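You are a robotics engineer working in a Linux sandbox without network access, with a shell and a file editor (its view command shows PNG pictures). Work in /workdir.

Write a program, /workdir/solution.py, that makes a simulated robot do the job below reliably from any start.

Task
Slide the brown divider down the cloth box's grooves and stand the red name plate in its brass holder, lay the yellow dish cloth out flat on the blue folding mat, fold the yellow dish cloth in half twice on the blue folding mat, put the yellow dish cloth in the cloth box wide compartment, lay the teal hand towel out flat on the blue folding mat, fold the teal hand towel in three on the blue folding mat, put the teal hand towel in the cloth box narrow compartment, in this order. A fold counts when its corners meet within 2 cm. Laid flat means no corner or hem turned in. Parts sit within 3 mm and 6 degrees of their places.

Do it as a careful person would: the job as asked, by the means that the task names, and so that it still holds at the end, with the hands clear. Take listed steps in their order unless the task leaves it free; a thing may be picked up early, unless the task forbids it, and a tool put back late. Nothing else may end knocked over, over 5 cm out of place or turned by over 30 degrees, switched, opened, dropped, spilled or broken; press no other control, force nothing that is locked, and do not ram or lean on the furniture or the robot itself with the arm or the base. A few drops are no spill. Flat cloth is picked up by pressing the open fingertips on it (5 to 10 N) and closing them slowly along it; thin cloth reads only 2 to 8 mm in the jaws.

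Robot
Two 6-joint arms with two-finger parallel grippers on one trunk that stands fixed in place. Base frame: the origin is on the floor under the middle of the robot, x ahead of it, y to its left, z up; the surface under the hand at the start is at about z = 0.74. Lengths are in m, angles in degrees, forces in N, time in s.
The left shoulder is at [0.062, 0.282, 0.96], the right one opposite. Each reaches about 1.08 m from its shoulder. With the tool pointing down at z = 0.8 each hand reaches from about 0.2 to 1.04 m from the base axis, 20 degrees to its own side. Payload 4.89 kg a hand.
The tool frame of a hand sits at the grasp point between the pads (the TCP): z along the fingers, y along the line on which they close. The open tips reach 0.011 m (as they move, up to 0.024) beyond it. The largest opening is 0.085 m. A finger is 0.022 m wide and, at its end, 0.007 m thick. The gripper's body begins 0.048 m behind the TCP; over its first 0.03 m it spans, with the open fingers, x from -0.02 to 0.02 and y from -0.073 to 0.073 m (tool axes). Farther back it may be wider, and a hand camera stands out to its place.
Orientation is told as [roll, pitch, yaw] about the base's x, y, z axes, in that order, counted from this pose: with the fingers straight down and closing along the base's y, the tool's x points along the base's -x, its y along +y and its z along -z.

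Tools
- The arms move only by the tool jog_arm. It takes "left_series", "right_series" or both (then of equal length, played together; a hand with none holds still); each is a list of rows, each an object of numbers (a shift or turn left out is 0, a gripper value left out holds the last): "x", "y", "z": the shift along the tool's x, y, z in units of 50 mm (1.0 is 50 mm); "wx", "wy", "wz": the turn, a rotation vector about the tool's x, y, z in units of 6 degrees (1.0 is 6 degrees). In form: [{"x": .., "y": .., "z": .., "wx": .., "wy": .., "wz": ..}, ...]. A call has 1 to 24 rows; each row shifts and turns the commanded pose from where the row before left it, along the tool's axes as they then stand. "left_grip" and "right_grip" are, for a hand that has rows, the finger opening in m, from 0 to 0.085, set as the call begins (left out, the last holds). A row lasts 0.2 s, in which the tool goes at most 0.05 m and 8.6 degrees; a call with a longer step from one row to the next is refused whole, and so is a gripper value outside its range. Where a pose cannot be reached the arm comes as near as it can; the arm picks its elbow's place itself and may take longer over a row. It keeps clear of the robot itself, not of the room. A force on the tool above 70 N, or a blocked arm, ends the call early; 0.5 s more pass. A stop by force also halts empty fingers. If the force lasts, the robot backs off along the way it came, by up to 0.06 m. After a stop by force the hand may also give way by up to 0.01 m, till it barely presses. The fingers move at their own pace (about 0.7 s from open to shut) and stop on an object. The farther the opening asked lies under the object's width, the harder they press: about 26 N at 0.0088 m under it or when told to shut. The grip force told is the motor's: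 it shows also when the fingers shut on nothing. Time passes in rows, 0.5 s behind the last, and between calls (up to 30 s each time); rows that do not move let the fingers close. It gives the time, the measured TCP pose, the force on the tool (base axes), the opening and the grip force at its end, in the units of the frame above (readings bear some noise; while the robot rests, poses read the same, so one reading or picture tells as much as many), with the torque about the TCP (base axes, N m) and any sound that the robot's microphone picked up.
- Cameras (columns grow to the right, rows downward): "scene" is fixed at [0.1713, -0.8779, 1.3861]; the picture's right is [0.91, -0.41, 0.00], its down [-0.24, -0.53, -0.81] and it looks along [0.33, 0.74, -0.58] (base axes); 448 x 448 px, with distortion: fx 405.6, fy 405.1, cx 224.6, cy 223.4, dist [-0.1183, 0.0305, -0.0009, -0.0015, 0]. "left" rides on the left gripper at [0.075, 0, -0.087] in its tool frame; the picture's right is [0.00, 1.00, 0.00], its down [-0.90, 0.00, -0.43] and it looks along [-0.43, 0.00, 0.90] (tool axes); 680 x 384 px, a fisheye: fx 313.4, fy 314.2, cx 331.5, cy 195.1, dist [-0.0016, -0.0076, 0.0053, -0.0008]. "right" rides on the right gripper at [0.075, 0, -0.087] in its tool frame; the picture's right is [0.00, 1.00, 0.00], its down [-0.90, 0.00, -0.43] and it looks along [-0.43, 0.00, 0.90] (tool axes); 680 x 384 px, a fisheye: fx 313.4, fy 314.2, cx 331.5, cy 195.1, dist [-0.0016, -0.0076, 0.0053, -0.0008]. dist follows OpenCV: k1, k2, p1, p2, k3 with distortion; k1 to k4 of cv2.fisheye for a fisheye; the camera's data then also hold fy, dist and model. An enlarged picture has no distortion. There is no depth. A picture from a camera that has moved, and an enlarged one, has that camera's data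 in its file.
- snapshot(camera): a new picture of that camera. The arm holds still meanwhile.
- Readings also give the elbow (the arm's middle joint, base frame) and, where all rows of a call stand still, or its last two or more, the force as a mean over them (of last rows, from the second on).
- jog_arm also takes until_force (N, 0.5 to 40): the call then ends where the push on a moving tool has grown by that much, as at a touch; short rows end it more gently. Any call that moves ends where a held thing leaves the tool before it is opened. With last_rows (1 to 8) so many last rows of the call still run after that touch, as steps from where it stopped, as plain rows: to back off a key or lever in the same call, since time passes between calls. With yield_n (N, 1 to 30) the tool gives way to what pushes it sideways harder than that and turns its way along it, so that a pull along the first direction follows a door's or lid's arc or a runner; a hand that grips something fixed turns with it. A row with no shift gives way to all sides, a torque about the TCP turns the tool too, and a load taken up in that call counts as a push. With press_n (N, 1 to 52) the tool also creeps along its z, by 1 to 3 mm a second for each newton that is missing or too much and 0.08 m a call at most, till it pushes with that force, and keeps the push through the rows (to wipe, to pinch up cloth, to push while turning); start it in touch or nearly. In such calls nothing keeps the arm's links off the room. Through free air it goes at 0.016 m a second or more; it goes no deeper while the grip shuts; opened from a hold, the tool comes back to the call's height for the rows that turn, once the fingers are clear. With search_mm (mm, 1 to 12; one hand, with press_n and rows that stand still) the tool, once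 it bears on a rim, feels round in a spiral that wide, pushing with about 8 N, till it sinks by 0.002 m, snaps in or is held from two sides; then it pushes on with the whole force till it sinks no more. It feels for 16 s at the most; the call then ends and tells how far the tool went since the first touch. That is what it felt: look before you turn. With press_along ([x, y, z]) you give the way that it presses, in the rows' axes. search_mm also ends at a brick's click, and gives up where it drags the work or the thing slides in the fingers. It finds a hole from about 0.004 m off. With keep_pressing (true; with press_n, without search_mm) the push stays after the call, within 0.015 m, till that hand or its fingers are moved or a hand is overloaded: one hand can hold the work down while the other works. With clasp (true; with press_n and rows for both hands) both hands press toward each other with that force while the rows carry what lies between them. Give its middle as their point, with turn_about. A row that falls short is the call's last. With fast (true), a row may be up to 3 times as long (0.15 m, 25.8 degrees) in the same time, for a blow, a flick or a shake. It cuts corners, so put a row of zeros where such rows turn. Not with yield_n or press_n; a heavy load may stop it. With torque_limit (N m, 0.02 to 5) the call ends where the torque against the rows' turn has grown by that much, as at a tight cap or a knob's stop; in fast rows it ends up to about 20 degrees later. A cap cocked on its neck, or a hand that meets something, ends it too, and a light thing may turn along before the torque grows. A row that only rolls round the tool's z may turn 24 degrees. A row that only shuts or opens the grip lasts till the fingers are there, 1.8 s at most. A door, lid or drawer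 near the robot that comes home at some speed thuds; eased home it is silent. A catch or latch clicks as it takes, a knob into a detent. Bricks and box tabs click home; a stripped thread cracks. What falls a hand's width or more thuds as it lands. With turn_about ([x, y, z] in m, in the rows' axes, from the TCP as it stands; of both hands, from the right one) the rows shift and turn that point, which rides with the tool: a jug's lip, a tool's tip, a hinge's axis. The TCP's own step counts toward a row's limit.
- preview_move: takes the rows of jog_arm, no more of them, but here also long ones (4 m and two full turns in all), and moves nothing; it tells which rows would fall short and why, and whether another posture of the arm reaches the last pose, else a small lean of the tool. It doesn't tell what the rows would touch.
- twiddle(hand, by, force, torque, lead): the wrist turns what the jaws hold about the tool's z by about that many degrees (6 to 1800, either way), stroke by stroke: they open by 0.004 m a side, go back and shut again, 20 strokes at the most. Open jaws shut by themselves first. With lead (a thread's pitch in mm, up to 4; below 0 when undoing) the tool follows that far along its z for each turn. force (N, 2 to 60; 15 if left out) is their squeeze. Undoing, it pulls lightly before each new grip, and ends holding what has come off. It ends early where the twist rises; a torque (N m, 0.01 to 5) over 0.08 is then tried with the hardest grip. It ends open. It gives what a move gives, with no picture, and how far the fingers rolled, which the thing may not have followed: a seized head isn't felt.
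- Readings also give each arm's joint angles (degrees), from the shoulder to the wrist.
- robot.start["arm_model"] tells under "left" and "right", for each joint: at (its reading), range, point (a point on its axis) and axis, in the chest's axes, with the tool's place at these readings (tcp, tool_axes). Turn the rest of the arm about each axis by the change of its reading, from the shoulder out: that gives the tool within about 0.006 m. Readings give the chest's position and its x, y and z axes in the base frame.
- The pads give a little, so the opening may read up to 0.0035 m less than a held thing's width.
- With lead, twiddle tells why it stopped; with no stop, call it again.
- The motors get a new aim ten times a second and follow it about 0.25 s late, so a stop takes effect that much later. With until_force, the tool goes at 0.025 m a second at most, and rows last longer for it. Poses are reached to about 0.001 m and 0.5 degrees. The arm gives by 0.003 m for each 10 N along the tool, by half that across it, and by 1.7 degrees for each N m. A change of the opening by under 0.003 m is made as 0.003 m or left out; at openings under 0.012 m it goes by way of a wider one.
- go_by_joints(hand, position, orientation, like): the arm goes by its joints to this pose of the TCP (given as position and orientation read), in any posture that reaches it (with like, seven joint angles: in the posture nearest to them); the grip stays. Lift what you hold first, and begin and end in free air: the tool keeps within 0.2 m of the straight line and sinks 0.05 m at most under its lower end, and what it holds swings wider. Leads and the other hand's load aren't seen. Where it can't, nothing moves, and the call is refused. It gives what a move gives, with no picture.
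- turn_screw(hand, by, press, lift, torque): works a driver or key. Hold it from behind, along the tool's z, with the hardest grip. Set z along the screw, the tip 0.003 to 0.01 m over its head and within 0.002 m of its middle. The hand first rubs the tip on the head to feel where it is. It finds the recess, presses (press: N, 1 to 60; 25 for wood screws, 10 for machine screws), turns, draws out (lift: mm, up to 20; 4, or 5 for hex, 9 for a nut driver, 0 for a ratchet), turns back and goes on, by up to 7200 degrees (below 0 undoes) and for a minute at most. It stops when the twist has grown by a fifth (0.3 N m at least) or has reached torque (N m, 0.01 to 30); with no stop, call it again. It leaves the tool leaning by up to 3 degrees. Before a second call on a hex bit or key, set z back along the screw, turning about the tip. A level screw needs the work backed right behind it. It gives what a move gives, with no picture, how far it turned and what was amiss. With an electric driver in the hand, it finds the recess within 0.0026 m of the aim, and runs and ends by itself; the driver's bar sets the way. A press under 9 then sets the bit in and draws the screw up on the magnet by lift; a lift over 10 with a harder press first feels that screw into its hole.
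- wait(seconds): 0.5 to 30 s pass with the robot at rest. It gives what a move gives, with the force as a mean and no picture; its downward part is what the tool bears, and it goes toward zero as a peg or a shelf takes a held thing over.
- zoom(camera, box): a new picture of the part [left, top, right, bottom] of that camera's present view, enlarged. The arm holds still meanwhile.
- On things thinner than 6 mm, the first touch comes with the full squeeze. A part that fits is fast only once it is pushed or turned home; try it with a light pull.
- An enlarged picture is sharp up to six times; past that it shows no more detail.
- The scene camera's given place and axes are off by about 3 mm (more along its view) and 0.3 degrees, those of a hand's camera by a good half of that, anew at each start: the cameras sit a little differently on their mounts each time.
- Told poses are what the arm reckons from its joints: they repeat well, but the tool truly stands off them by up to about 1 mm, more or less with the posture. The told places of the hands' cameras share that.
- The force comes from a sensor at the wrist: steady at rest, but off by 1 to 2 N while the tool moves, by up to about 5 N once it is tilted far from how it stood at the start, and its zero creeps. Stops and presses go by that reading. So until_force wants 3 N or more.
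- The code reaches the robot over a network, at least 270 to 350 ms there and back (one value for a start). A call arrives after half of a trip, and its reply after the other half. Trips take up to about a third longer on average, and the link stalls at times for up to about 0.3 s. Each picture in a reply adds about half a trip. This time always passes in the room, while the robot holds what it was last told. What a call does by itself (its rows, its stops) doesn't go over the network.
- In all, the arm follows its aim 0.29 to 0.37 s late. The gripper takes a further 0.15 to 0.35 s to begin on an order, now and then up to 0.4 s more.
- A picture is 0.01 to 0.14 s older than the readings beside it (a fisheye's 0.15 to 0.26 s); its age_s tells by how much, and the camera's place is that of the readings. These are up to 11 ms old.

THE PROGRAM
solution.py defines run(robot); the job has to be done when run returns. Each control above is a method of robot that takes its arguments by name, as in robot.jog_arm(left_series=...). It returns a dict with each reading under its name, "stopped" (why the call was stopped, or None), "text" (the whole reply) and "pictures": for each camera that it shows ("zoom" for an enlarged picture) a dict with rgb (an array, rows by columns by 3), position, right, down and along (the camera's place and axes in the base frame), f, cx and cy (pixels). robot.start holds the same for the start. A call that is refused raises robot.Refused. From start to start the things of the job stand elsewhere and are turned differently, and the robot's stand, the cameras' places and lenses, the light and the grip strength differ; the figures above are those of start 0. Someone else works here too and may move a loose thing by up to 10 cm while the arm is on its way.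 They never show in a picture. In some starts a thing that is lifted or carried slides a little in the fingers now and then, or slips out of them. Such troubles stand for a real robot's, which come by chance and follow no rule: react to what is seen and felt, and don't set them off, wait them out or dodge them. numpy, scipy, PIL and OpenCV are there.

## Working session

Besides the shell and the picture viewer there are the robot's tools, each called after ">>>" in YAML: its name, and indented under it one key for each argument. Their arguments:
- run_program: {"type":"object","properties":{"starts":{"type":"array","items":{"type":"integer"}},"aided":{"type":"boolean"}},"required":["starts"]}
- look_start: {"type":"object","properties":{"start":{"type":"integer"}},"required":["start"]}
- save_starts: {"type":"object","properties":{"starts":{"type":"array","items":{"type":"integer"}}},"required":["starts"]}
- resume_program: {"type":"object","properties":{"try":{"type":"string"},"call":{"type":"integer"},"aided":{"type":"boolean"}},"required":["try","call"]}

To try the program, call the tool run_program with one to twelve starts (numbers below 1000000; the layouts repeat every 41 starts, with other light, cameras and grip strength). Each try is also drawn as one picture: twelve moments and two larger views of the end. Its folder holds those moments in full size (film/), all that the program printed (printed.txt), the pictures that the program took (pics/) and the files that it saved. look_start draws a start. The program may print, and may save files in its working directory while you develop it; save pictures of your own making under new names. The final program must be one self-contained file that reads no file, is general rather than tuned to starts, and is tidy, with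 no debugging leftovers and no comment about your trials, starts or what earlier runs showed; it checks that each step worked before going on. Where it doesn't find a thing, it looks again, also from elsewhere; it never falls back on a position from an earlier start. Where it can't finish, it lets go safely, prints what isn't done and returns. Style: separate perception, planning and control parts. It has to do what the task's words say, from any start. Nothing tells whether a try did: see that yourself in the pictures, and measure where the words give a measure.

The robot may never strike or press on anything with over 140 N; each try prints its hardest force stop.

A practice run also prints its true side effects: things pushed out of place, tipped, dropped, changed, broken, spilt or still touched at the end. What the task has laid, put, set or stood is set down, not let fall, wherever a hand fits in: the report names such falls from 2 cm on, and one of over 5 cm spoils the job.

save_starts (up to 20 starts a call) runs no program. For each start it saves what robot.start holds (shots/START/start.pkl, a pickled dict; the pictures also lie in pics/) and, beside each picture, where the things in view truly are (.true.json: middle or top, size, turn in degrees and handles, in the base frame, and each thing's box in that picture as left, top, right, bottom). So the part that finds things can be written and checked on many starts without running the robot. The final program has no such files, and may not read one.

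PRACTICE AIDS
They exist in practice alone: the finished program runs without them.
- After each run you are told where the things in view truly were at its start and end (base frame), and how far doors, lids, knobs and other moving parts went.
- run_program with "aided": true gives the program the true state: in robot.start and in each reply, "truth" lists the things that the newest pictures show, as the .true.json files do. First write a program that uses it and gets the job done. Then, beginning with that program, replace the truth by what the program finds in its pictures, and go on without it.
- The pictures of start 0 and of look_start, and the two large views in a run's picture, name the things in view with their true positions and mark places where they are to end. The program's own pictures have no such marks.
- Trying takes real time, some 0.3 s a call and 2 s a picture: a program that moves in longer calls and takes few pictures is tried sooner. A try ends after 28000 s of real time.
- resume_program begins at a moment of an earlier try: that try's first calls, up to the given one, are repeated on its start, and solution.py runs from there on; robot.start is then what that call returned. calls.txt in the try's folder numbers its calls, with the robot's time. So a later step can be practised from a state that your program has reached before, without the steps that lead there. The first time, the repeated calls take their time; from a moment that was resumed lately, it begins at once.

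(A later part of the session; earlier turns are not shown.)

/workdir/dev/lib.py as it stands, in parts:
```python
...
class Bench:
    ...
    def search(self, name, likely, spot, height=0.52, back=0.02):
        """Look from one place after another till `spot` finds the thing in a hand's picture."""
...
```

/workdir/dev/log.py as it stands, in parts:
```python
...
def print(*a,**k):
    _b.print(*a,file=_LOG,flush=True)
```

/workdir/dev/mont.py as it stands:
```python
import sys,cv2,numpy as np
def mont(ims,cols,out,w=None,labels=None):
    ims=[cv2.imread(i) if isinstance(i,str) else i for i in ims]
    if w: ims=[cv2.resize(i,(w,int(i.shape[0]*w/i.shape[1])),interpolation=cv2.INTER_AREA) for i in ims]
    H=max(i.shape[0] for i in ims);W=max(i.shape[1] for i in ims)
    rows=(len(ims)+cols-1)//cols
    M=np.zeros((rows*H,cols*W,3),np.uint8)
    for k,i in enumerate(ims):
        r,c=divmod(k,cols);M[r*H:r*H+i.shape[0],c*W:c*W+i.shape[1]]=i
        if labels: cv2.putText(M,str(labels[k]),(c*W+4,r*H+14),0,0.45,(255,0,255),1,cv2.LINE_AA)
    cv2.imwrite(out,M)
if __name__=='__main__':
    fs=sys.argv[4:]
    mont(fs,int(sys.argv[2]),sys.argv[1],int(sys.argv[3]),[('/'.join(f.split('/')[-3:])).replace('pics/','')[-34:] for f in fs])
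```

>>> run_program:
  starts: [30,31,33,35,36,37,38,39,40,17,23,19]
  aided: true

```text
start 30: the program ran to its end; ended at 1154 s after 577 calls; force stops 0; side effects: none; picture: runs/075_start30/film.png
truly, at the start (base frame, m): brown divider middle [0.928, -0.149, 0.768], turned -99.0 degrees; red name plate middle [0.987, -0.159, 0.781], turned -99.0 degrees; yellow dish cloth middle [0.595, 0.253, 0.759], its own corners [[0.579, 0.255, 0.741], [0.567, 0.187, 0.745], [0.667, 0.246, 0.741], [0.579, 0.357, 0.741]], 21% lying open; blue folding mat top [0.67, -0.08, 0.742], turned -90.0 degrees; cloth box wide compartment top [0.737, -0.43, 0.746], turned -90.0 degrees; teal hand towel middle [0.863, 0.221, 0.754], its own corners [[0.897, 0.315, 0.763], [0.935, 0.244, 0.741], [0.939, 0.112, 0.741], [0.764, 0.2, 0.741]], 39% lying open; cloth box narrow compartment top [0.583, -0.43, 0.746], turned -90.0 degrees; cloth box middle [0.685, -0.43, 0.758], turned -90.0 degrees
truly, at the end (base frame, m): brown divider middle [0.645, -0.429, 0.768], turned -90.0 degrees; red name plate middle [0.841, -0.429, 0.781], turned -90.0 degrees; yellow dish cloth middle [0.568, -0.065, 0.755], its own corners [[0.623, 0.005, 0.748], [0.587, -0.158, 0.755], [0.527, -0.199, 0.754], [0.609, -0.015, 0.75]], 25% lying open; blue folding mat top [0.67, -0.08, 0.742], turned -90.0 degrees; cloth box wide compartment top [0.738, -0.43, 0.746], turned -90.0 degrees; teal hand towel middle [0.863, 0.221, 0.754], its own corners [[0.897, 0.315, 0.763], [0.935, 0.244, 0.741], [0.939, 0.112, 0.741], [0.764, 0.2, 0.741]], 39% lying open; cloth box narrow compartment top [0.584, -0.43, 0.746], turned -90.0 degrees; cloth box middle [0.685, -0.43, 0.758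], turned -90.0 degrees
truly, parts that move: number thirty-four staff locker door turns from 0 (shut) to 92 (open) degrees: 0 at the start, 0 to 0 on the way, 0 at the end; broom cupboard door turns from 0 (shut) to 108 (open) degrees: 0 at the start, 0 to 0 on the way, 0 at the end
FAILED time

start 31: the program ran to its end; ended at 1273 s after 651 calls; force stops 0; side effects: none; picture: runs/075_start31/film.png
truly, at the start (base frame, m): brown divider middle [0.839, -0.071, 0.768], turned -91.0 degrees; red name plate middle [0.899, -0.072, 0.781], turned -91.0 degrees; yellow dish cloth middle [0.474, 0.348, 0.759], its own corners [[0.451, 0.359, 0.741], [0.467, 0.281, 0.741], [0.541, 0.346, 0.741], [0.443, 0.446, 0.742]], 24% lying open; blue folding mat top [0.57, 0.02, 0.742], turned -90.0 degrees; cloth box wide compartment top [0.637, -0.33, 0.746], turned -90.0 degrees; teal hand towel middle [0.697, 0.337, 0.753], its own corners [[0.709, 0.425, 0.777], [0.759, 0.36, 0.741], [0.798, 0.251, 0.742], [0.604, 0.292, 0.741]], 40% lying open; cloth box narrow compartment top [0.483, -0.33, 0.746], turned -90.0 degrees; cloth box middle [0.585, -0.33, 0.758], turned -90.0 degrees; slotted rest middle [0.869, -0.071, 0.749], turned -91.0 degrees
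truly, at the end (base frame, m): brown divider middle [0.543, -0.329, 0.768], turned -90.0 degrees; red name plate middle [0.74, -0.329, 0.781], turned -90.0 degrees; yellow dish cloth middle [0.642, -0.348, 0.75], its own corners [[0.713, -0.279, 0.755], [0.709, -0.291, 0.769], [0.71, -0.284, 0.747], [0.711, -0.282, 0.748]], 27% lying open; blue folding mat top [0.57, 0.02, 0.742], turned -90.0 degrees; cloth box wide compartment top [0.638, -0.33, 0.746], turned -90.0 degrees; teal hand towel middle [0.697, 0.337, 0.753], its own corners [[0.709, 0.425, 0.777], [0.759, 0.36, 0.741], [0.798, 0.251, 0.742], [0.604, 0.292, 0.741]], 40% lying open; cloth box narrow compartment top [0.484, -0.33, 0.746], turned -90.0 degrees; cloth box middle [0.585, -0.33, 0.758], turned -90.0 degrees
truly, parts that move: number thirty-four staff locker door turns from 0 (shut) to 92 (open) degrees: 0 at the start, 0 to 0 on the way, 0 at the end; broom cupboard door turns from 0 (shut) to 108 (open) degrees: 0 at the start, 0 to 0 on the way, 0 at the end
FAILED time

start 33: the program ran to its end; ended at 1349 s after 689 calls; force stops 0; side effects: none; picture: runs/075_start33/film.png
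truly, at the start (base frame, m): brown divider middle [0.861, -0.098, 0.768], turned -98.0 degrees; red name plate middle [0.92, -0.106, 0.781], turned -98.0 degrees; yellow dish cloth middle [0.569, 0.257, 0.757], its own corners [[0.548, 0.251, 0.741], [0.546, 0.188, 0.741], [0.644, 0.246, 0.741], [0.546, 0.357, 0.741]], 23% lying open; blue folding mat top [0.62, -0.03, 0.742], turned -90.0 degrees; cloth box wide compartment top [0.687, -0.38, 0.746], turned -90.0 degrees; teal hand towel middle [0.805, 0.305, 0.752], its own corners [[0.848, 0.397, 0.758], [0.876, 0.312, 0.741], [0.87, 0.188, 0.743], [0.71, 0.241, 0.742]], 39% lying open; cloth box narrow compartment top [0.533, -0.38, 0.746], turned -90.0 degrees; cloth box middle [0.635, -0.38, 0.758], turned -90.0 degrees; slotted rest middle [0.891, -0.102, 0.749], turned -98.0 degrees
truly, at the end (base frame, m): brown divider middle [0.593, -0.38, 0.768], turned -90.0 degrees; red name plate middle [0.79, -0.381, 0.781], turned -90.0 degrees; yellow dish cloth middle [0.694, -0.407, 0.751], its own corners [[0.767, -0.349, 0.766], [0.764, -0.35, 0.747], [0.766, -0.351, 0.749], [0.761, -0.338, 0.747]], 25% lying open; blue folding mat top [0.62, -0.03, 0.742], turned -90.0 degrees; cloth box wide compartment top [0.687, -0.38, 0.746], turned -90.0 degrees; teal hand towel middle [0.531, -0.375, 0.751], its own corners [[0.499, -0.502, 0.749], [0.573, -0.49, 0.769], [0.549, -0.251, 0.765], [0.483, -0.257, 0.752]], 34% lying open; cloth box narrow compartment top [0.533, -0.38, 0.746], turned -90.0 degrees; cloth box middle [0.635, -0.38, 0.758], turned -90.0 degrees
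truly, parts that move: number thirty-four staff locker door turns from 0 (shut) to 92 (open) degrees: 0 at the start, 0 to 0 on the way, 0 at the end

start 35: the program ran to its end; ended at 1173 s after 586 calls; force stops 0; side effects: none; picture: runs/075_start35/film.png
truly, at the start (base frame, m): brown divider middle [0.793, -0.173, 0.768], turned -108.0 degrees; red name plate middle [0.85, -0.191, 0.781], turned -108.0 degrees; yellow dish cloth middle [0.455, 0.345, 0.758], its own corners [[0.431, 0.34, 0.742], [0.461, 0.269, 0.746], [0.531, 0.342, 0.741], [0.387, 0.414, 0.742]], 26% lying open; blue folding mat top [0.52, -0.03, 0.742], turned -90.0 degrees; cloth box wide compartment top [0.588, -0.38, 0.746], turned -90.0 degrees; teal hand towel middle [0.675, 0.277, 0.752], its own corners [[0.659, 0.411, 0.741], [0.749, 0.295, 0.741], [0.752, 0.161, 0.745], [0.595, 0.272, 0.741]], 42% lying open; cloth box narrow compartment top [0.434, -0.38, 0.746], turned -90.0 degrees; cloth box middle [0.535, -0.38, 0.758], turned -90.0 degrees; slotted rest middle [0.822, -0.182, 0.749], turned -108.0 degrees
truly, at the end (base frame, m): brown divider middle [0.496, -0.38, 0.768], turned -90.0 degrees; red name plate middle [0.692, -0.38, 0.781], turned -90.0 degrees; yellow dish cloth middle [0.594, 0.003, 0.747], its own corners [[0.659, -0.199, 0.748], [0.471, 0.007, 0.744], [0.65, 0.205, 0.756], [0.484, 0.015, 0.75]], 45% lying open; blue folding mat top [0.52, -0.03, 0.742], turned -90.0 degrees; cloth box wide compartment top [0.589, -0.38, 0.746], turned -90.0 degrees; teal hand towel middle [0.679, 0.276, 0.751], its own corners [[0.659, 0.411, 0.741], [0.749, 0.295, 0.741], [0.756, 0.164, 0.744], [0.598, 0.248, 0.743]], 40% lying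 open; cloth box narrow compartment top [0.435, -0.38, 0.746], turned -90.0 degrees; cloth box middle [0.536, -0.38, 0.758], turned -90.0 degrees
truly, parts that move: number thirty-four staff locker door turns from 0 (shut) to 92 (open) degrees: 0 at the start, 0 to 0 on the way, 0 at the end; broom cupboard door turns from 0 (shut) to 108 (open) degrees: 0 at the start, 0 to 0 on the way, 0 at the end
FAILED time

start 36: the program ran to its end; ended at 1093 s after 565 calls; force stops 0; side effects: none; picture: runs/075_start36/film.png
truly, at the start (base frame, m): brown divider middle [0.887, -0.209, 0.768], turned -102.0 degrees; red name plate middle [0.946, -0.222, 0.781], turned -102.0 degrees; yellow dish cloth middle [0.592, 0.241, 0.759], its own corners [[0.567, 0.231, 0.741], [0.58, 0.168, 0.741], [0.662, 0.22, 0.741], [0.569, 0.342, 0.741]], 26% lying open; blue folding mat top [0.62, -0.13, 0.742], turned -90.0 degrees; cloth box wide compartment top [0.688, -0.48, 0.746], turned -90.0 degrees; teal hand towel middle [0.8, 0.16, 0.754], its own corners [[0.846, 0.248, 0.758], [0.877, 0.18, 0.741], [0.874, 0.055, 0.745], [0.678, 0.122, 0.742]], 42% lying open; cloth box narrow compartment top [0.534, -0.48, 0.746], turned -90.0 degrees; cloth box middle [0.635, -0.48, 0.758], turned -90.0 degrees
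truly, at the end (base frame, m): brown divider middle [0.594, -0.48, 0.768], turned -90.0 degrees; red name plate middle [0.79, -0.48, 0.781], turned -90.0 degrees; yellow dish cloth middle [0.687, -0.509, 0.751], its own corners [[0.754, -0.444, 0.758], [0.747, -0.441, 0.777], [0.752, -0.44, 0.747], [0.755, -0.444, 0.748]], 24% lying open; blue folding mat top [0.62, -0.13, 0.742], turned -90.0 degrees; cloth box wide compartment top [0.688, -0.48, 0.746], turned -90.0 degrees; teal hand towel middle [0.524, -0.474, 0.75], its own corners [[0.547, -0.598, 0.766], [0.48, -0.591, 0.747], [0.488, -0.348, 0.747], [0.552, -0.356, 0.769]], 34% lying open; cloth box narrow compartment top [0.534, -0.48, 0.746], turned -90.0 degrees; cloth box middle [0.635, -0.48, 0.758], turned -90.0 degrees
truly, parts that move: number thirty-four staff locker door turns from 0 (shut) to 92 (open) degrees: 0 at the start, 0 to 0 on the way, 0 at the end; broom cupboard door turns from 0 (shut) to 108 (open) degrees: 0 at the start, 0 to 0 on the way, 0 at the end

start 37: the program ran to its end; ended at 1155 s after 584 calls; force stops 0; side effects: none; picture: runs/075_start37/film.png
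truly, at the start (base frame, m): brown divider middle [0.829, -0.148, 0.768], turned -112.0 degrees; red name plate middle [0.885, -0.171, 0.781], turned -112.0 degrees; yellow dish cloth middle [0.519, 0.191, 0.758], its own corners [[0.501, 0.224, 0.741], [0.504, 0.132, 0.741], [0.566, 0.193, 0.741], [0.52, 0.311, 0.747]], 28% lying open; blue folding mat top [0.57, -0.08, 0.742], turned -90.0 degrees; cloth box wide compartment top [0.638, -0.43, 0.746], turned -90.0 degrees; teal hand towel middle [0.728, 0.248, 0.752], its own corners [[0.7, 0.384, 0.741], [0.804, 0.283, 0.741], [0.828, 0.169, 0.748], [0.626, 0.161, 0.743]], 49% lying open; cloth box narrow compartment top [0.484, -0.43, 0.746], turned -90.0 degrees; cloth box middle [0.585, -0.43, 0.758], turned -90.0 degrees; slotted rest middle [0.857, -0.16, 0.749], turned -112.0 degrees
truly, at the end (base frame, m): brown divider middle [0.543, -0.43, 0.768], turned -90.0 degrees; red name plate middle [0.74, -0.43, 0.781], turned -90.0 degrees; yellow dish cloth middle [0.638, -0.462, 0.752], its own corners [[0.702, -0.393, 0.749], [0.706, -0.398, 0.753], [0.709, -0.393, 0.75], [0.707, -0.407, 0.748]], 25% lying open; blue folding mat top [0.57, -0.08, 0.742], turned -90.0 degrees; cloth box wide compartment top [0.637, -0.43, 0.746], turned -90.0 degrees; teal hand towel middle [0.728, 0.248, 0.752], its own corners [[0.7, 0.384, 0.741], [0.804, 0.283, 0.741], [0.828, 0.169, 0.748], [0.626, 0.161, 0.743]], 49% lying open; cloth box narrow compartment top [0.483, -0.43, 0.746], turned -90.0 degrees; cloth box middle [0.584, -0.43, 0.758], turned -90.0 degrees
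truly, parts that move: number thirty-four staff locker door turns from 0 (shut) to 92 (open) degrees: 0 at the start, 0 to 0 on the way, 0 at the end; broom cupboard door turns from 0 (shut) to 108 (open) degrees: 0 at the start, 0 to 0 on the way, 0 at the end
FAILED time

start 38: the program ran to its end; ended at 1133 s after 596 calls; force stops 0; side effects: none; picture: runs/075_start38/film.png
truly, at the start (base frame, m): brown divider middle [0.925, -0.118, 0.768], turned -100.0 degrees; red name plate middle [0.984, -0.128, 0.781], turned -100.0 degrees; yellow dish cloth middle [0.599, 0.296, 0.758], its own corners [[0.57, 0.301, 0.741], [0.612, 0.22, 0.743], [0.679, 0.287, 0.741], [0.561, 0.398, 0.741]], 25% lying open; blue folding mat top [0.67, -0.03, 0.742], turned -90.0 degrees; cloth box wide compartment top [0.737, -0.38, 0.746], turned -90.0 degrees; teal hand towel middle [0.845, 0.238, 0.755], its own corners [[0.887, 0.325, 0.754], [0.91, 0.252, 0.741], [0.912, 0.129, 0.749], [0.763, 0.225, 0.741]], 34% lying open; cloth box narrow compartment top [0.583, -0.38, 0.746], turned -90.0 degrees; cloth box middle [0.685, -0.38, 0.758], turned -90.0 degrees
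truly, at the end (base frame, m): brown divider middle [0.644, -0.381, 0.768], turned -90.0 degrees; red name plate middle [0.84, -0.38, 0.781], turned -90.0 degrees; yellow dish cloth middle [0.736, -0.397, 0.75], its own corners [[0.805, -0.329, 0.764], [0.805, -0.326, 0.756], [0.799, -0.324, 0.751], [0.797, -0.327, 0.748]], 26% lying open; blue folding mat top [0.67, -0.03, 0.742], turned -90.0 degrees; cloth box wide compartment top [0.737, -0.38, 0.746], turned -90.0 degrees; teal hand towel middle [0.576, -0.379, 0.751], its own corners [[0.604, -0.256, 0.763], [0.532, -0.257, 0.748], [0.545, -0.501, 0.747], [0.615, -0.494, 0.763]], 34% lying open; cloth box narrow compartment top [0.583, -0.38, 0.746], turned -90.0 degrees; cloth box middle [0.685, -0.38, 0.758], turned -90.0 degrees
truly, parts that move: number thirty-four staff locker door turns from 0 (shut) to 92 (open) degrees: 0 at the start, 0 to 0 on the way, 0 at the end; broom cupboard door turns from 0 (shut) to 108 (open) degrees: 0 at the start, 0 to 0 on the way, 0 at the end

start 39: the program ran to its end; ended at 1207 s after 601 calls; force stops 0; side effects: none; picture: runs/075_start39/film.png
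truly, at the start (base frame, m): brown divider middle [0.75, -0.135, 0.768], turned -82.0 degrees; red name plate middle [0.81, -0.127, 0.781], turned -82.0 degrees; yellow dish cloth middle [0.45, 0.318, 0.759], its own corners [[0.428, 0.309, 0.741], [0.441, 0.247, 0.748], [0.521, 0.299, 0.741], [0.418, 0.417, 0.741]], 26% lying open; blue folding mat top [0.52, 0.02, 0.742], turned -90.0 degrees; cloth box wide compartment top [0.587, -0.33, 0.746], turned -90.0 degrees; teal hand towel middle [0.689, 0.327, 0.754], its own corners [[0.752, 0.4, 0.762], [0.758, 0.313, 0.741], [0.727, 0.2, 0.745], [0.569, 0.311, 0.745]], 41% lying open; cloth box narrow compartment top [0.433, -0.33, 0.746], turned -90.0 degrees; cloth box middle [0.535, -0.33, 0.758], turned -90.0 degrees; slotted rest middle [0.78, -0.131, 0.749], turned -82.0 degrees
truly, at the end (base frame, m): brown divider middle [0.494, -0.329, 0.768], turned -90.0 degrees; red name plate middle [0.69, -0.329, 0.781], turned -90.0 degrees; yellow dish cloth middle [0.587, -0.345, 0.75], its own corners [[0.651, -0.271, 0.75], [0.654, -0.276, 0.749], [0.65, -0.278, 0.747], [0.649, -0.275, 0.757]], 26% lying open; blue folding mat top [0.52, 0.02, 0.742], turned -90.0 degrees; cloth box wide compartment top [0.588, -0.329, 0.746], turned -90.0 degrees; teal hand towel middle [0.531, 0.018, 0.744], its own corners [[0.41, 0.142, 0.743], [0.41, -0.104, 0.743], [0.648, -0.1, 0.748], [0.64, 0.129, 0.743]], 97% lying open; cloth box narrow compartment top [0.434, -0.33, 0.746], turned -90.0 degrees; cloth box middle [0.535, -0.329, 0.758], turned -90.0 degrees
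truly, parts that move: number thirty-four staff locker door turns from 0 (shut) to 92 (open) degrees: 0 at the start, 0 to 0 on the way, 0 at the end
FAILED time

start 40: the program ran to its end; ended at 992 s after 517 calls; force stops 0; side effects: none; picture: runs/075_start40/film.png
truly, at the start (base frame, m): brown divider middle [0.885, -0.048, 0.768], turned -89.0 degrees; red name plate middle [0.945, -0.047, 0.781], turned -89.0 degrees; yellow dish cloth middle [0.608, 0.379, 0.756], its own corners [[0.579, 0.388, 0.741], [0.587, 0.315, 0.741], [0.678, 0.372, 0.741], [0.574, 0.484, 0.742]], 27% lying open; blue folding mat top [0.67, 0.02, 0.742], turned -90.0 degrees; cloth box wide compartment top [0.737, -0.33, 0.746], turned -90.0 degrees; teal hand towel middle [0.852, 0.316, 0.753], its own corners [[0.857, 0.453, 0.741], [0.929, 0.328, 0.741], [0.916, 0.194, 0.753], [0.751, 0.311, 0.741]], 46% lying open; cloth box narrow compartment top [0.583, -0.33, 0.746], turned -90.0 degrees; cloth box middle [0.685, -0.33, 0.758], turned -90.0 degrees; slotted rest middle [0.915, -0.048, 0.749], turned -89.0 degrees
truly, at the end (base frame, m): brown divider middle [0.644, -0.33, 0.768], turned -90.0 degrees; red name plate middle [0.84, -0.329, 0.781], turned -90.0 degrees; yellow dish cloth middle [0.737, -0.346, 0.75], its own corners [[0.803, -0.279, 0.747], [0.803, -0.281, 0.752], [0.801, -0.273, 0.753], [0.801, -0.274, 0.754]], 25% lying open; blue folding mat top [0.67, 0.02, 0.742], turned -90.0 degrees; cloth box wide compartment top [0.737, -0.33, 0.746], turned -90.0 degrees; teal hand towel middle [0.572, -0.326, 0.75], its own corners [[0.6, -0.201, 0.762], [0.532, -0.205, 0.747], [0.536, -0.449, 0.747], [0.606, -0.444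, 0.763]], 34% lying open; cloth box narrow compartment top [0.583, -0.33, 0.746], turned -90.0 degrees; cloth box middle [0.685, -0.33, 0.758], turned -90.0 degrees
truly, parts that move: number thirty-four staff locker door turns from 0 (shut) to 92 (open) degrees: 0 at the start, 0 to 0 on the way, 0 at the end; broom cupboard door turns from 0 (shut) to 108 (open) degrees: 0 at the start, 0 to 0 on the way, 0 at the end

start 17: the program ran to its end; ended at 1281 s after 613 calls; force stops 0; side effects: none; picture: runs/075_start17/film.png
truly, at the start (base frame, m): brown divider middle [0.89, -0.248, 0.768], turned -91.0 degrees; red name plate middle [0.95, -0.248, 0.781], turned -91.0 degrees; yellow dish cloth middle [0.609, 0.177, 0.758], its own corners [[0.587, 0.185, 0.741], [0.597, 0.119, 0.741], [0.644, 0.171, 0.741], [0.604, 0.275, 0.742]], 25% lying open; blue folding mat top [0.67, -0.13, 0.742], turned -90.0 degrees; cloth box wide compartment top [0.737, -0.48, 0.746], turned -90.0 degrees; teal hand towel middle [0.86, 0.166, 0.755], its own corners [[0.894, 0.255, 0.765], [0.931, 0.177, 0.741], [0.938, 0.064, 0.741], [0.764, 0.152, 0.741]], 38% lying open; cloth box narrow compartment top [0.583, -0.48, 0.746], turned -90.0 degrees; cloth box middle [0.685, -0.48, 0.758], turned -90.0 degrees
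truly, at the end (base frame, m): brown divider middle [0.644, -0.48, 0.768], turned -90.0 degrees; red name plate middle [0.841, -0.481, 0.781], turned -90.0 degrees; yellow dish cloth middle [0.664, -0.135, 0.744], its own corners [[0.815, -0.271, 0.743], [0.791, 0.006, 0.743], [0.516, -0.004, 0.744], [0.532, -0.287, 0.751]], 100% lying open; blue folding mat top [0.67, -0.13, 0.742], turned -90.0 degrees; cloth box wide compartment top [0.738, -0.48, 0.746], turned -90.0 degrees; teal hand towel middle [0.86, 0.166, 0.755], its own corners [[0.894, 0.255, 0.765], [0.931, 0.177, 0.741], [0.938, 0.064, 0.741], [0.764, 0.152, 0.741]], 38% lying open; cloth box narrow compartment top [0.584, -0.48, 0.746], turned -90.0 degrees; cloth box middle [0.685, -0.48, 0.758], turned -90.0 degrees
truly, parts that move: number thirty-four staff locker door turns from 0 (shut) to 92 (open) degrees: 0 at the start, 0 to 0 on the way, 0 at the end
FAILED time

start 23: the program ran to its end; ended at 1217 s after 616 calls; force stops 0; side effects: none; picture: runs/075_start23/film.png
truly, at the start (base frame, m): brown divider middle [0.85, -0.161, 0.768], turned -82.0 degrees; red name plate middle [0.91, -0.153, 0.781], turned -82.0 degrees; yellow dish cloth middle [0.539, 0.176, 0.76], its own corners [[0.512, 0.187, 0.741], [0.521, 0.106, 0.741], [0.595, 0.177, 0.742], [0.498, 0.27, 0.741]], 25% lying open; blue folding mat top [0.62, -0.13, 0.742], turned -90.0 degrees; cloth box wide compartment top [0.687, -0.48, 0.746], turned -90.0 degrees; teal hand towel middle [0.738, 0.227, 0.753], its own corners [[0.802, 0.298, 0.767], [0.808, 0.206, 0.741], [0.782, 0.111, 0.741], [0.615, 0.209, 0.743]], 41% lying open; cloth box narrow compartment top [0.533, -0.48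, 0.746], turned -90.0 degrees; cloth box middle [0.635, -0.48, 0.758], turned -90.0 degrees; slotted rest middle [0.88, -0.157, 0.749], turned -82.0 degrees
truly, at the end (base frame, m): brown divider middle [0.594, -0.48, 0.768], turned -90.0 degrees; red name plate middle [0.791, -0.479, 0.781], turned -90.0 degrees; yellow dish cloth middle [0.65, 0.03, 0.755], its own corners [[0.569, 0.024, 0.743], [0.723, -0.032, 0.758], [0.645, 0.074, 0.741], [0.752, -0.019, 0.758]], 33% lying open; blue folding mat top [0.62, -0.13, 0.742], turned -90.0 degrees; cloth box wide compartment top [0.688, -0.48, 0.746], turned -90.0 degrees; teal hand towel middle [0.752, 0.25, 0.755], its own corners [[0.72, 0.287, 0.741], [0.815, 0.299, 0.741], [0.766, 0.201, 0.742], [0.705, 0.124, 0.752]], 29% lying open; cloth box narrow compartment top [0.534, -0.48, 0.746], turned -90.0 degrees; cloth box middle [0.635, -0.48, 0.758], turned -90.0 degrees
truly, parts that move: number thirty-four staff locker door turns from 0 (shut) to 92 (open) degrees: 0 at the start, 0 to 0 on the way, 0 at the end
FAILED time

start 19: the program ran to its end; ended at 1240 s after 628 calls; force stops 0; side effects: none; picture: runs/075_start19/film.png
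truly, at the start (base frame, m): brown divider middle [0.815, -0.09, 0.768], turned -91.0 degrees; red name plate middle [0.875, -0.091, 0.781], turned -91.0 degrees; yellow dish cloth middle [0.509, 0.323, 0.761], its own corners [[0.496, 0.329, 0.741], [0.492, 0.257, 0.745], [0.576, 0.318, 0.741], [0.483, 0.413, 0.741]], 19% lying open; blue folding mat top [0.57, 0.02, 0.742], turned -90.0 degrees; cloth box wide compartment top [0.638, -0.33, 0.746], turned -90.0 degrees; teal hand towel middle [0.765, 0.322, 0.754], its own corners [[0.836, 0.384, 0.76], [0.82, 0.293, 0.741], [0.764, 0.197, 0.742], [0.678, 0.358, 0.741]], 35% lying open; cloth box narrow compartment top [0.484, -0.33, 0.746], turned -90.0 degrees; cloth box middle [0.585, -0.33, 0.758], turned -90.0 degrees; slotted rest middle [0.845, -0.091, 0.749], turned -91.0 degrees
truly, at the end (base frame, m): brown divider middle [0.545, -0.333, 0.768], turned -90.0 degrees; red name plate middle [0.742, -0.331, 0.781], turned -90.0 degrees; yellow dish cloth middle [0.551, -0.005, 0.746], its own corners [[0.423, -0.14, 0.743], [0.424, 0.145, 0.75], [0.703, 0.124, 0.751], [0.665, -0.155, 0.743]], 91% lying open; blue folding mat top [0.57, 0.02, 0.742], turned -90.0 degrees; cloth box wide compartment top [0.638, -0.331, 0.746], turned -90.0 degrees; teal hand towel middle [0.765, 0.322, 0.754], its own corners [[0.836, 0.384, 0.76], [0.82, 0.293, 0.741], [0.764, 0.197, 0.742], [0.678, 0.358, 0.741]], 35% lying open; cloth box narrow compartment top [0.484, -0.332, 0.746], turned -90.0 degrees; cloth box middle [0.585, -0.332, 0.758], turned -90.0 degrees
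truly, parts that move: number thirty-four staff locker door turns from 0 (shut) to 92 (open) degrees: 0 at the start, 0 to 0 on the way, 0 at the end
FAILED time
```

```bash
cd /workdir && python3 dev/sumlog.py runs/075* | cut -c1-150
```

```text
== runs/075_start17
   (+2) 2 y c163 1.004 [284 285 285 282] sd 2.0  top 12 FLIP l3.6/r4.4 l1.6/r2.3
   3 y c188 0.498 [287 140 286 141] sd 4.0 H 7/15 top 14 UNFOLD l2.9 l0.0
   4 y c215 0.355 [114 193 171 249] sd 37.0  top 47 l4.4/r3.6 l3.6/r2.1
   Stopped: time. Not done: folding and stowing the yellow dish cloth; folding and stowing the teal hand towel
== runs/075_start19
   Stopped: time. Not done: folding and stowing the yellow dish cloth; folding and stowing the teal hand towel
== runs/075_start23
   (+3) 3 t c235 0.257 [110 157 129 108] sd 19.0  top 47 CLEAR r2.9
   4 y c255 0.278 [159 144 148 172] sd 31.0  top 53 l10.2/r4.8 l2.9/r1.6
   (+1) 6 t c290 0.292 [150 84 89 209] sd 10.0  top 45 CLEAR r1.6
   7 y c311 0.416 [279 270 303 66] sd 59.0  top 39 LOOSE l3.5/r3.8 l2.9/r1.6
   (+1) 9 t c348 0.222 [131 111 184 123] sd 28.0  top 72 CLEAR r6.1
   10 y c368 0.439 [192 272 82 210] sd 13.0  top 34 l3.5/r8.0 l3.2/r2.9
   (+2) 13 t c434 0.334 [238 188 73 122] sd 8.0  top 43 CLEAR r3.2
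   14 y c453 0.648 [228 298 144 275] sd 12.0  top 21 l3.2/r2.6 l1.9/r0.0
   (+1) 16 t c490 0.254 [147 113 86 149] sd 11.0  top 30 CLEAR r2.9
   17 y c509 0.391 [166 334 51 259] sd 26.0  top 33 l2.9/r0.0 r7.7 !LOST
   (+1) 19 t c542 0.303 [41 206 141 198] sd 16.0  top 43 CLEAR r3.2
   20 y c561 0.408 [202 609 351 307] sd 311.0  top 31 r3.8 r3.5
   (+1) 22 t c594 0.150 [124 19 104 85] sd 11.0  top 48 CLEAR r4.8
   23 y c614 0.306 [153 176 220 90] sd 6.0  top 41 
   Stopped: time. Not done: folding and stowing the yellow dish cloth; folding and stowing the teal hand towel
== runs/075_start30
   (+2) 2 y c171 0.999 [284 282 286 282] sd 2.0  top 10 FLIP l4.4/r2.7 l3.2/r5.2
   3 y c196 0.476 [288 138 283 134] sd 7.0 H 12/39 top 20 UNFOLD l0.0 !PINCH
   4 y c215 0.477 [287 141 285 130] sd 5.0 H 13/31 top 22 r2.4 r0.0
   (+9) 14 y c438 1.006 [280 288 286 285] sd 1.0  top 12 FLIP l3.6/r4.4 l1.6/r2.0
   15 y c464 0.501 [288 139 288 142] sd 3.0 H 14/7 top 15 FLIP l2.7 l3.2
   16 y c491 0.233 [129 138 141 145] sd 7.0 Q 32(xy 24) top 35 STOW r6.8
   17 y c522 0.220 [115 138 161 124] sd 5.0 Q 28(xy 18) top 35 UNFOLD !NOPATH r2.7 r1.6
   18 y c548 0.304 [160 156 130 236] sd 27.0 H 18/45 top 52 LOOSE l4.4/r4.4 l4.8/r2.0
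   Stopped: time. Not done: folding and stowing the yellow dish cloth; folding and stowing the teal hand towel
== runs/075_start31
   (+17) 17 y c559 1.004 [280 287 287 284] sd 1.0  top 9 FLIP l4.0/r2.9 l1.4/r1.4
   18 y c584 0.494 [284 142 287 136] sd 1.0 H 4/2 top 14 FLIP l6.1 l2.5
   19 y c611 0.248 [140 140 141 146] sd 1.0 Q 23(xy 11) top 22 STOW r7.2
   20 y c641 0.244 [139 141 143 139] sd 1.0 Q 23(xy 12) top 27 
   Done: folding and stowing the yellow dish cloth
   Stopped: time. Not done: folding and stowing the teal hand towel
== runs/075_start33
   (+6) 6 y c275 0.993 [278 284 285 286] sd 3.0  top 10 FLIP l11.7/r3.9 l3.9/r2.0
   7 y c301 0.500 [286 140 285 144] sd 3.0 H 11/3 top 14 LOOSE FLIP l3.9 l2.7
   8 y c328 0.232 [138 143 129 139] sd 4.0 Q 38(xy 28) top 27 STOW r8.2
   9 y c359 0.235 [137 137 143 137] sd 4.0 Q 22(xy 13) top 25 
   Done: folding and stowing the yellow dish cloth
   (+12) 22 t c624 1.004 [245 243 247 249] sd 2.0  top 12 F3 l4.3/r3.5
   23 t c643 0.317 [78 243 78 244] sd 1.0  top 20 STOW l5.5/r4.7
   24 t c673 0.340 [79 243 92 238] sd 3.0  top 31 FIX
   25 t c687 0.309 [78 244 76 241] sd 4.0  top 27 
   Done: folding and stowing the teal hand towel
== runs/075_start35
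   (+5) 5 y c231 1.017 [288 288 282 288] sd 1.0  top 10 FLIP l3.1/r2.7 l2.7/r1.7
   6 y c257 0.507 [285 136 293 151] sd 10.0 H 23/7 top 18 UNFOLD !NOPATH l2.7 l0.0
   7 y c284 0.358 [166 215 100 220] sd 10.0  top 37 l4.4/r4.8 l4.1/r1.7
   (+8) 16 y c476 1.018 [285 287 286 288] sd 1.0  top 11 FLIP l2.7/r2.7 l1.7/r1.7
   17 y c502 0.508 [290 143 290 139] sd 2.0 H 7/5 top 16 FLIP l11.2 l2.0
   18 y c529 0.303 [130 152 208 142] sd 4.0  top 30 UNFOLD !NOPATH l6.8 l2.0
   19 y c555 0.387 [152 217 140 263] sd 34.0  top 43 LOOSE l3.1/r2.7 l1.7/r2.4
   Stopped: time. Not done: folding and stowing the yellow dish cloth; folding and stowing the teal hand towel
== runs/075_start36
   (+6) 6 y c251 1.011 [281 288 285 288] sd 2.0  top 13 FLIP l2.8/r7.6 l1.6/r2.0
   7 y c276 0.499 [287 142 284 141] sd 2.0 H 9/7 top 16 FLIP l4.0 l2.4
   8 y c303 0.236 [141 142 130 141] sd 1.0 Q 28(xy 10) top 30 LOOSE STOW r6.8
   9 y c335 0.229 [138 128 139 140] sd 2.0 Q 30(xy 8) top 35 
   Done: folding and stowing the yellow dish cloth
   (+7) 17 t c500 0.982 [232 248 247 246] sd 2.0  top 8 F3 l2.0/r2.0
   18 t c519 0.312 [77 245 76 247] sd 1.0  top 23 LOOSE STOW l7.6/r6.0
   19 t c549 0.365 [90 244 89 247] sd 5.0  top 26 FIX
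   20 t c563 0.316 [78 245 76 251] sd 2.0  top 27 
   Done: folding and stowing the teal hand towel
== runs/075_start37
   (+3) 3 y c201 0.999 [287 283 281 283] sd 6.0  top 13 FLIP l2.4/r2.4 l1.6/r1.6
   4 y c228 0.499 [285 142 285 141] sd 2.0 H 15/4 top 15 FLIP l4.8 l2.4
   5 y c256 0.246 [139 141 140 144] sd 1.0 Q 20(xy 16) top 21 UNFOLD !NOPATH r2.0 r0.0
   6 y c282 0.375 [200 156 183 155] sd 32.0  top 40 l9.6/r2.4 l2.4/r1.6
   (+8) 15 y c487 0.983 [284 283 278 281] sd 2.0  top 12 FLIP l2.4/r3.2 l1.6/r1.6
   16 y c514 0.501 [288 142 280 143] sd 2.0 H 7/8 top 17 FLIP l6.0 l3.2
   17 y c542 0.244 [141 142 136 144] sd 2.0 Q 10(xy 9) top 22 STOW r4.8
   18 y c574 0.228 [134 123 148 138] sd 4.0 Q 14(xy 14) top 29 
   Done: folding and stowing the yellow dish cloth
   Stopped: time. Not done: folding and stowing the teal hand towel
== runs/075_start38
   (+7) 7 y c286 1.016 [289 286 280 290] sd 2.0  top 7 FLIP !NOPATH
   8 y c294 1.009 [289 285 279 288] sd 3.0  top 7 FLIP !NOPATH
   9 y c302 1.018 [289 286 281 290] sd 2.0  top 7 l2.8/r2.4 l1.5/r0.0
   (+2) 12 y c373 1.011 [284 287 285 284] sd 2.0  top 10 FLIP l3.2/r4.1 l2.0/r1.5
   13 y c398 0.503 [285 143 286 142] sd 2.0 H 7/4 top 13 FLIP l6.9 l2.8
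   14 y c426 0.252 [141 143 143 145] sd 1.0 Q 16(xy 7) top 21 STOW r6.0
   15 y c457 0.251 [138 140 152 139] sd 1.0 Q 18(xy 8) top 22 
   Done: folding and stowing the yellow dish cloth
   (+2) 18 t c528 0.996 [244 246 250 241] sd 4.0  top 19 LOOSE F3 l4.8/r2.4
   19 t c547 0.312 [75 247 78 240] sd 2.0  top 24 STOW l7.6/r6.9
   20 t c578 0.362 [88 239 92 246] sd 3.0  top 20 FIX
   21 t c594 0.315 [76 241 78 249] sd 1.0  top 25 
   Done: folding and stowing the teal hand towel
== runs/075_start39
   (+9) 9 y c326 0.997 [288 284 276 286] sd 3.0  top 10 FLIP !NOPATH
   10 y c334 1.003 [289 285 276 286] sd 2.0  top 10 FLIP !NOPATH
   11 y c342 1.003 [288 285 277 287] sd 3.0  top 10 l2.7/r2.4 l1.5/r2.4
   (+2) 14 y c428 1.012 [287 288 285 282] sd 1.0  top 10 FLIP l2.4/r2.0 l2.4/r1.5
   15 y c454 0.476 [291 142 287 125] sd 1.0 H 10/19 top 20 FLIP l6.8 l2.4
   16 y c483 0.249 [141 143 141 143] sd 1.0 Q 12(xy 9) top 17 STOW r5.6
   17 y c515 0.241 [136 140 146 137] sd 4.0 Q 10(xy 7) top 20 
   Done: folding and stowing the yellow dish cloth
   Stopped: time. Not done: folding and stowing the teal hand towel
== runs/075_start40
   (+6) 6 y c260 1.028 [290 287 286 289] sd 2.0  top 9 FLIP l3.3/r9.2 l1.5/r1.5
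   7 y c286 0.500 [286 139 285 143] sd 3.0 H 11/5 top 13 FLIP l6.7 l2.2
   8 y c312 0.242 [140 140 140 140] sd 1.0 Q 7(xy 7) top 21 LOOSE STOW r6.3
   9 y c343 0.249 [138 138 151 140] sd 3.0 Q 8(xy 8) top 23 
   Done: folding and stowing the yellow dish cloth
   (+4) 14 t c452 1.010 [241 247 249 249] sd 2.0  top 8 F3 l2.2/r2.2
   15 t c471 0.322 [78 252 77 247] sd 1.0  top 19 STOW l3.3/r3.7
   16 t c501 0.374 [93 246 90 248] sd 3.0  top 20 FIX
   17 t c515 0.315 [77 245 76 247] sd 1.0  top 21 
   Done: folding and stowing the teal hand towel
```

```bash
cd /workdir && cat > dev/fl.py <<'EOF'
# compact list of all looks
import sys,re,ast
for p in sys.argv[1:]:
    print('==',p);out=[];rise=''
    for l in open(p+'/log.txt'):
        if l.startswith('RISE'): rise=re.search(r'\[(.*?)\]',l)[1].replace(' ','')
        elif l.startswith('LOOK'):
            m=re.match(r'LOOK (\d+) (\w) call (\d+) area ([\d.]+) len \[(.*?)\] cd \[(.*?)\] sd \[(.*?)\] (.*)',l)
            try: t=ast.literal_eval(m[8])
            except Exception: t=None
            out.append('%s%s %.2f'%(m[1],m[2],float(m[4]))+(' r[%s] cd%d'%(rise,max(float(x) for x in m[6].split())) if float(m[4])>.88 else ''))
        elif l.startswith('NOTE') and out: out[-1]+=' '+l[5:].strip()
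    print(' | '.join(out))
EOF
python3 dev/fl.py runs/075_start{19,17,31,35,39,33}
```

```text
== runs/075_start19
0y 0.16 !NOPATH l7.7 l3.6 | 1y 0.20 l3.6/r8.0 l4.1/r4.8 | 2y 0.43 l4.1/r2.4 l2.7/r1.5 | 3y 0.94 r[4,-1,7,10] cd7 s l2.7 | 4y 0.93 r[0,0,6,9] cd7 s r0.0 | 5y 0.92 r[1,-1,5,12] cd6 s l0.0 | 6y 0.92 r[0,-2,4,9] cd5 l2.7/r2.7 l0.0/r1.5 | 7y 0.94 r[1,1,8,2] cd8 s l1.5 | 8y 0.98 r[2,1,6,2] cd7 s r0.0 | 9y 0.98 r[2,2,8,1] cd7 l2.0/r2.4 l0.0/r1.5 | 10y 0.97 r[6,0,3,6] cd7 LOOSE s l0.0 | 11y 0.98 r[4,1,3,4] cd9 l3.2/r4.8 l1.5/r1.5 | 12y 0.99 r[2,2,6,3] cd6 s r0.0 | 13y 0.98 r[2,3,6,3] cd6 l1.5/r5.3 l0.0/r1.5 | 14y 0.93 r[5,22,4,0] cd13 s r10.9 | 15y 0.91 r[0,21,3,-1] cd12 s l0.0 | 16y 0.92 r[1,20,1,0] cd12 l2.4/r3.6 l1.5/r0.0 | 17y 0.95 r[4,1,3,7] cd7 s r0.0 | 18y 0.95 r[4,0,1,3] cd8 s l1.5 | 19y 0.96 r[4,1,2,1] cd7 l2.4/r2.7 l4.1/r1.5 | 20y 0.91 r[2,20,1,9] cd8 s r4.8 | 21y 0.91 r[1,5,4,8] cd4 s l0.0 | 22y 0.92 r[2,4,1,7] cd3 s r0.0 | 23y 0.91 r[1,5,1,8] cd4 l3.2/r4.4 l1.5/r3.2 | 24y 0.94 r[9,3,6,3] cd5 s r0.0 | 25y 0.94 r[8,1,6,3] cd7 s r1.2 | 26y 0.92 r[14,3,7,4] cd5
== runs/075_start17
0y 0.23 l3.9/r3.1 l2.1/r3.6 | 1y 0.75 l2.9/r2.9 l1.6/r1.6 | 2y 1.00 r[4,1,1,6] cd3 FLIP l3.6/r4.4 l1.6/r2.3 | 3y 0.50 UNFOLD l2.9 l0.0 | 4y 0.35 l4.4/r3.6 l3.6/r2.1 | 5y 0.38 l3.1/r8.3 l2.3/r0.0 | 6y 0.53 l3.6/r3.6 l0.0/r2.9 | 7y 0.86 LOOSE l3.6/r8.1 l2.1/r1.6 | 8y 0.95 r[4,7,4,14] cd8 s l0.0 | 9y 0.96 r[2,7,2,13] cd7 s l2.1 | 10y 0.91 r[1,9,3,12] cd8 s r0.0 | 11y 0.92 r[3,10,3,14] cd7 l2.1/r2.9 l2.3/r1.6 | 12y 0.99 r[2,1,4,0] cd9 s l1.6 | 13y 0.97 r[3,2,3,0] cd4 s l0.0 | 14y 0.98 r[3,2,4,4] cd5 l4.7/r2.9 l2.3/r1.6 | 15y 0.98 r[1,5,3,9] cd5 s l2.9 | 16y 0.95 r[1,6,2,8] cd7 s l0.0 | 17y 0.95 r[1,7,3,10] cd7 s r1.3 | 18y 0.96 r[6,6,1,7] cd8 l3.1/r3.9 l4.7/r1.6 | 19y 1.00 r[0,3,7,7]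 cd10 s l2.1 | 20y 1.01 r[2,4,9,8] cd16 l3.1/r2.9 l2.3/r0.0 | 21y 0.95 r[9,2,5,8] cd12 s r1.6 | 22y 0.99 r[5,1,5,8] cd13 s l1.6 | 23y 1.02 r[5,1,5,4] cd13
== runs/075_start31
0y 0.21 | 1y 0.21 !NOPATH l2.9 l2.2 | 2y 0.38 l2.9/r4.7 l2.5/r4.0 | 3y 0.50 l1.4/r6.1 !LOST | 4y 0.21 l6.5/r7.2 l3.2/r3.2 | 5y 0.54 LOOSE l4.3/r2.5 l2.2/r1.4 | 6y 0.99 r[5,6,5,-1] cd8 s l0.0 | 7y 1.00 r[5,7,3,0] cd7 l4.3/r3.2 l2.2/r1.4 | 8y 0.98 r[3,11,11,5] cd22 s r1.1 | 9y 0.98 r[4,6,12,7] cd20 s l2.9 | 10y 0.97 r[4,10,9,5] cd18 s l1.1 | 11y 0.97 r[4,8,10,10] cd17 l4.7/r2.9 l1.4/r0.0 | 12y 1.00 r[7,-1,11,8] cd20 s l2.2 | 13y 1.00 r[9,3,9,11] cd20 s r2.2 | 14y 1.00 r[2,3,11,8] cd18 l2.5/r2.5 l2.9/r2.5 | 15y 0.99 r[-1,2,9,3] cd20 s l1.4 | 16y 1.00 r[-1,5,7,3] cd4 l4.3/r3.2 l1.4/r1.1 | 17y 1.00 r[5,0,3,3] cd5 FLIP l4.0/r2.9 l1.4/r1.4 | 18y 0.49 FLIP l6.1 l2.5 | 19y 0.25 STOW r7.2 | 20y 0.24 | 21t 0.38 LOOSE
== runs/075_start35
0y 0.22 l2.0/r9.5 l2.0/r3.7 | 1y 0.53 l3.7/r4.1 l1.7/r1.7 | 2y 1.00 r[2,12,3,0] cd18 s r2.0 | 3y 0.99 r[3,12,3,1] cd23 l2.4/r2.4 l1.7/r2.0 | 4y 1.01 r[7,3,4,1] cd18 s r1.7 | 5y 1.02 r[6,3,5,3] cd3 FLIP l3.1/r2.7 l2.7/r1.7 | 6y 0.51 UNFOLD !NOPATH l2.7 l0.0 | 7y 0.36 l4.4/r4.8 l4.1/r1.7 | 8y 0.38 LOOSE l3.1/r4.1 l3.7/r2.7 | 9y 0.72 l2.4/r3.1 l1.7/r7.1 | 10y 0.95 r[13,3,0,15] cd5 s l2.0 | 11y 0.96 r[12,3,0,12] cd5 s l2.4 | 12y 0.96 r[10,1,-1,12] cd9 s r0.0 | 13y 0.95 r[9,3,0,11] cd9 l3.1/r3.1 l1.7/r1.7 | 14y 1.01 r[1,6,7,1] cd11 s r1.7 | 15y 1.00 r[2,2,5,0] cd7 s l1.7 | 16y 1.02 r[3,3,4,0] cd5 FLIP l2.7/r2.7 l1.7/r1.7 | 17y 0.51 FLIP l11.2 l2.0 | 18y 0.30 UNFOLD !NOPATH l6.8 l2.0 | 19y 0.39 LOOSE l3.1/r2.7 l1.7/r2.4 | 20y 0.43
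== runs/075_start39
0y 0.23 | 1y 0.24 l5.3/r2.4 l2.0/r3.2 | 2y 0.71 l2.7/r9.5 l1.5/r2.4 | 3y 1.00 r[14,5,2,8] cd15 s r2.0 | 4y 0.98 r[8,6,0,7] cd17 s r0.0 | 5y 0.97 r[9,4,1,7] cd17 l2.0/r4.1 l5.3/r0.0 | 6y 0.98 r[9,5,6,4] cd9 s r2.0 | 7y 1.00 r[4,7,7,6] cd8 l4.4/r1.5 l1.5/r0.0 | 8y 1.02 r[0,4,8,3] cd5 LOOSE l4.8/r2.7 l0.0/r1.5 | 9y 1.00 r[2,4,4,0] cd2 FLIP !NOPATH | 10y 1.00 r[3,4,3,1] cd1 FLIP !NOPATH | 11y 1.00 r[3,4,4,1] cd1 l2.7/r2.4 l1.5/r2.4 | 12y 0.94 r[14,3,3,4] cd3 LOOSE s l2.4/r4.8 l1.5/r1.5 | 13y 1.01 r[4,2,8,2] cd7 l2.7/r2.4 l2.0/r1.5 | 14y 1.01 r[2,3,3,1] cd2 FLIP l2.4/r2.0 l2.4/r1.5 | 15y 0.48 FLIP l6.8 l2.4 | 16y 0.25 STOW r5.6 | 17y 0.24 | 18t 0.37 LOOSE l2.4/r4.4 l1.5/r3.6 | 19t 0.94 r[0,11,2,-2] cd6 LOOSE s r0.0 | 20t 0.93 r[1,13,4,0] cd5 s r0.0 | 21t 0.94 r[-1,6,3,-1] cd5 s l4.4 | 22t 0.98 r[-1,7,11,1] cd20
== runs/075_start33
0y 0.20 l2.3/r3.5 l0.0/r4.7 | 1y 0.49 l4.3/r3.5 l1.6/r1.6 | 2y 0.60 l2.3/r3.1 l1.6/r2.0 | 3y 0.68 l3.1/r2.7 l3.5/r0.0 | 4y 0.72 l3.1/r2.3 l2.0/r0.0 | 5y 0.98 r[1,6,2,2] cd6 s r0.0 | 6y 0.99 r[0,5,2,-1] cd5 FLIP l11.7/r3.9 l3.9/r2.0 | 7y 0.50 LOOSE FLIP l3.9 l2.7 | 8y 0.23 STOW r8.2 | 9y 0.23 | 10t 0.37 l2.0 l0.4 | 11t 0.32 l3.1/r0.0 r9.4 | 12t 0.14 l4.3 l3.9 | 13t 0.47 l3.1/r2.3 l3.1/r2.0 | 14t 0.95 r[1,2,7,9] cd13 s l3.1 | 15t 0.96 r[3,3,11,6] cd15 s l0.0 | 16t 0.97 r[3,4,4,5] cd15 l11.7/r3.5 l1.6/r2.3 | 17t 0.97 r[10,0,5,2] cd18 LOOSE s r2.3 | 18t 0.98 r[7,0,6,1] cd22 s l2.0 | 19t 0.99 r[13,1,7,3] cd21 l10.9/r4.3 l2.0/r1.6 | 20t 0.99 r[3,2,3,7] cd18 s r2.0 | 21t 0.99 r[3,4,5,8] cd10 s l2.3 | 22t 1.00 r[3,4,5,5] cd5 F3 l4.3/r3.5 | 23t 0.32 STOW l5.5/r4.7 | 24t 0.34 FIX | 25t 0.31
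```

```bash
cd /workdir && python3 dev/looks.py 5 300 runs/075_start19/look_{03,07,10,12,14,17,20,24}.pkl runs/075_start17/look_{08,12,15,19,21}.pkl runs/075_start31/look_{06,08,12,15}.pkl runs/075_start39/look_{03,12,09}.pkl && cat dev/looks.py
```

```text
import sys,glob,pickle;sys.path.insert(0,'/workdir/dev')
from lib import *
from mont import mont
def load_look(f):
    r=pickle.load(open(f,'rb'))
    for d in r['pics']:
        if isinstance(d['rgb'],bytes): d['rgb']=cv2.imdecode(np.frombuffer(d['rgb'],np.uint8),1)
    r['P']=[Picture(d,r['cast']) for d in r['pics']]
    r['cl']=DISH_CLOTH if r['cloth'][0]=='y' else HAND_TOWEL
    r['bx']=Rect(r['box'][0],BOX_SIZE,r['box'][1]) if 'box' in r else Rect(np.array([0.,-2]),BOX_SIZE,0.)
    return r
def shape_of(r): return measure_cloth(r['cl'],r['P'],r['frame'],r.get('z',MAT_Z),r['bx'])
def draw(f,px=300,half=0.22,height=False,centre=None):
    r=load_look(f);z=r.get('z',MAT_Z)
    sh=shape_of(r)
    c=(r['frame'].min(0)+r['frame'].max(0))/2 if centre is None else centre
    if half is None: half=np.ptp(r['frame'],axis=0).max()/2
    ra=Raster([c-half,c+half-1e-6],2*half/px/2)
    im=ra.view(r['P'][0],z)
    im=np.clip(im*(200/np.percentile(im,99)),0,255).astype(np.uint8)[:,:,::-1]
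    if height and sh is not None:
        H=sh.raster.read(sh.heights,ra.xy);M=sh.raster.read(sh.mask,ra.xy)>.5
        im=np.where(M[...,None],cv2.applyColorMap(np.clip((H+0.004)/height*255,0,255).astype(np.uint8),cv2.COLORMAP_TURBO),im)
    im=cv2.resize(im,(px,px),interpolation=cv2.INTER_AREA)
    q=lambda p:tuple(int(v) for v in ((np.array(p[:2])-ra.origin)/ra.step/2)[::-1])
    if r['truth']:
        for p in r['truth']['own_corners']: cv2.circle(im,q(p),2,(0,0,255),-1)
    if sh is not None:
      for v in sh.vertices:
        cv2.circle(im,q(v.point),5,(255,255,255),1)
        if v.cornerness>0.05: cv2.putText(im,'%d'%min(9,v.cornerness*10),q(v.point-0.02*v.inward),0,0.4,(255,255,255),1)
    for p,d in r['pinches']: cv2.line(im,q(p-0.011*d),q(p+0.011*d),(255,0,255),2)
    lab=f.split('start')[1].replace('/look','').replace('.pkl','')+(' %.2f'%r['truth']['lies_open'] if r['truth'] else '')+' c%d'%r['call']+' '+r.get('note','')
    cv2.putText(im,lab,(3,12),0,0.42,(0,255,0),1,cv2.LINE_AA)
    return im
if __name__=='__main__':
    cols=int(sys.argv[1]);px=int(sys.argv[2]);ims=[]
    for g in sys.argv[3:]:
        ims+= [draw(f,px) for f in sorted(glob.glob(g if g.endswith('pkl') else g+'/look*.pkl'))]
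        if not g.endswith('pkl'):
            while len(ims)%cols: ims.append(np.zeros((px,px,3),np.uint8))
    mont(ims,cols,'/tmp/m.png')
```

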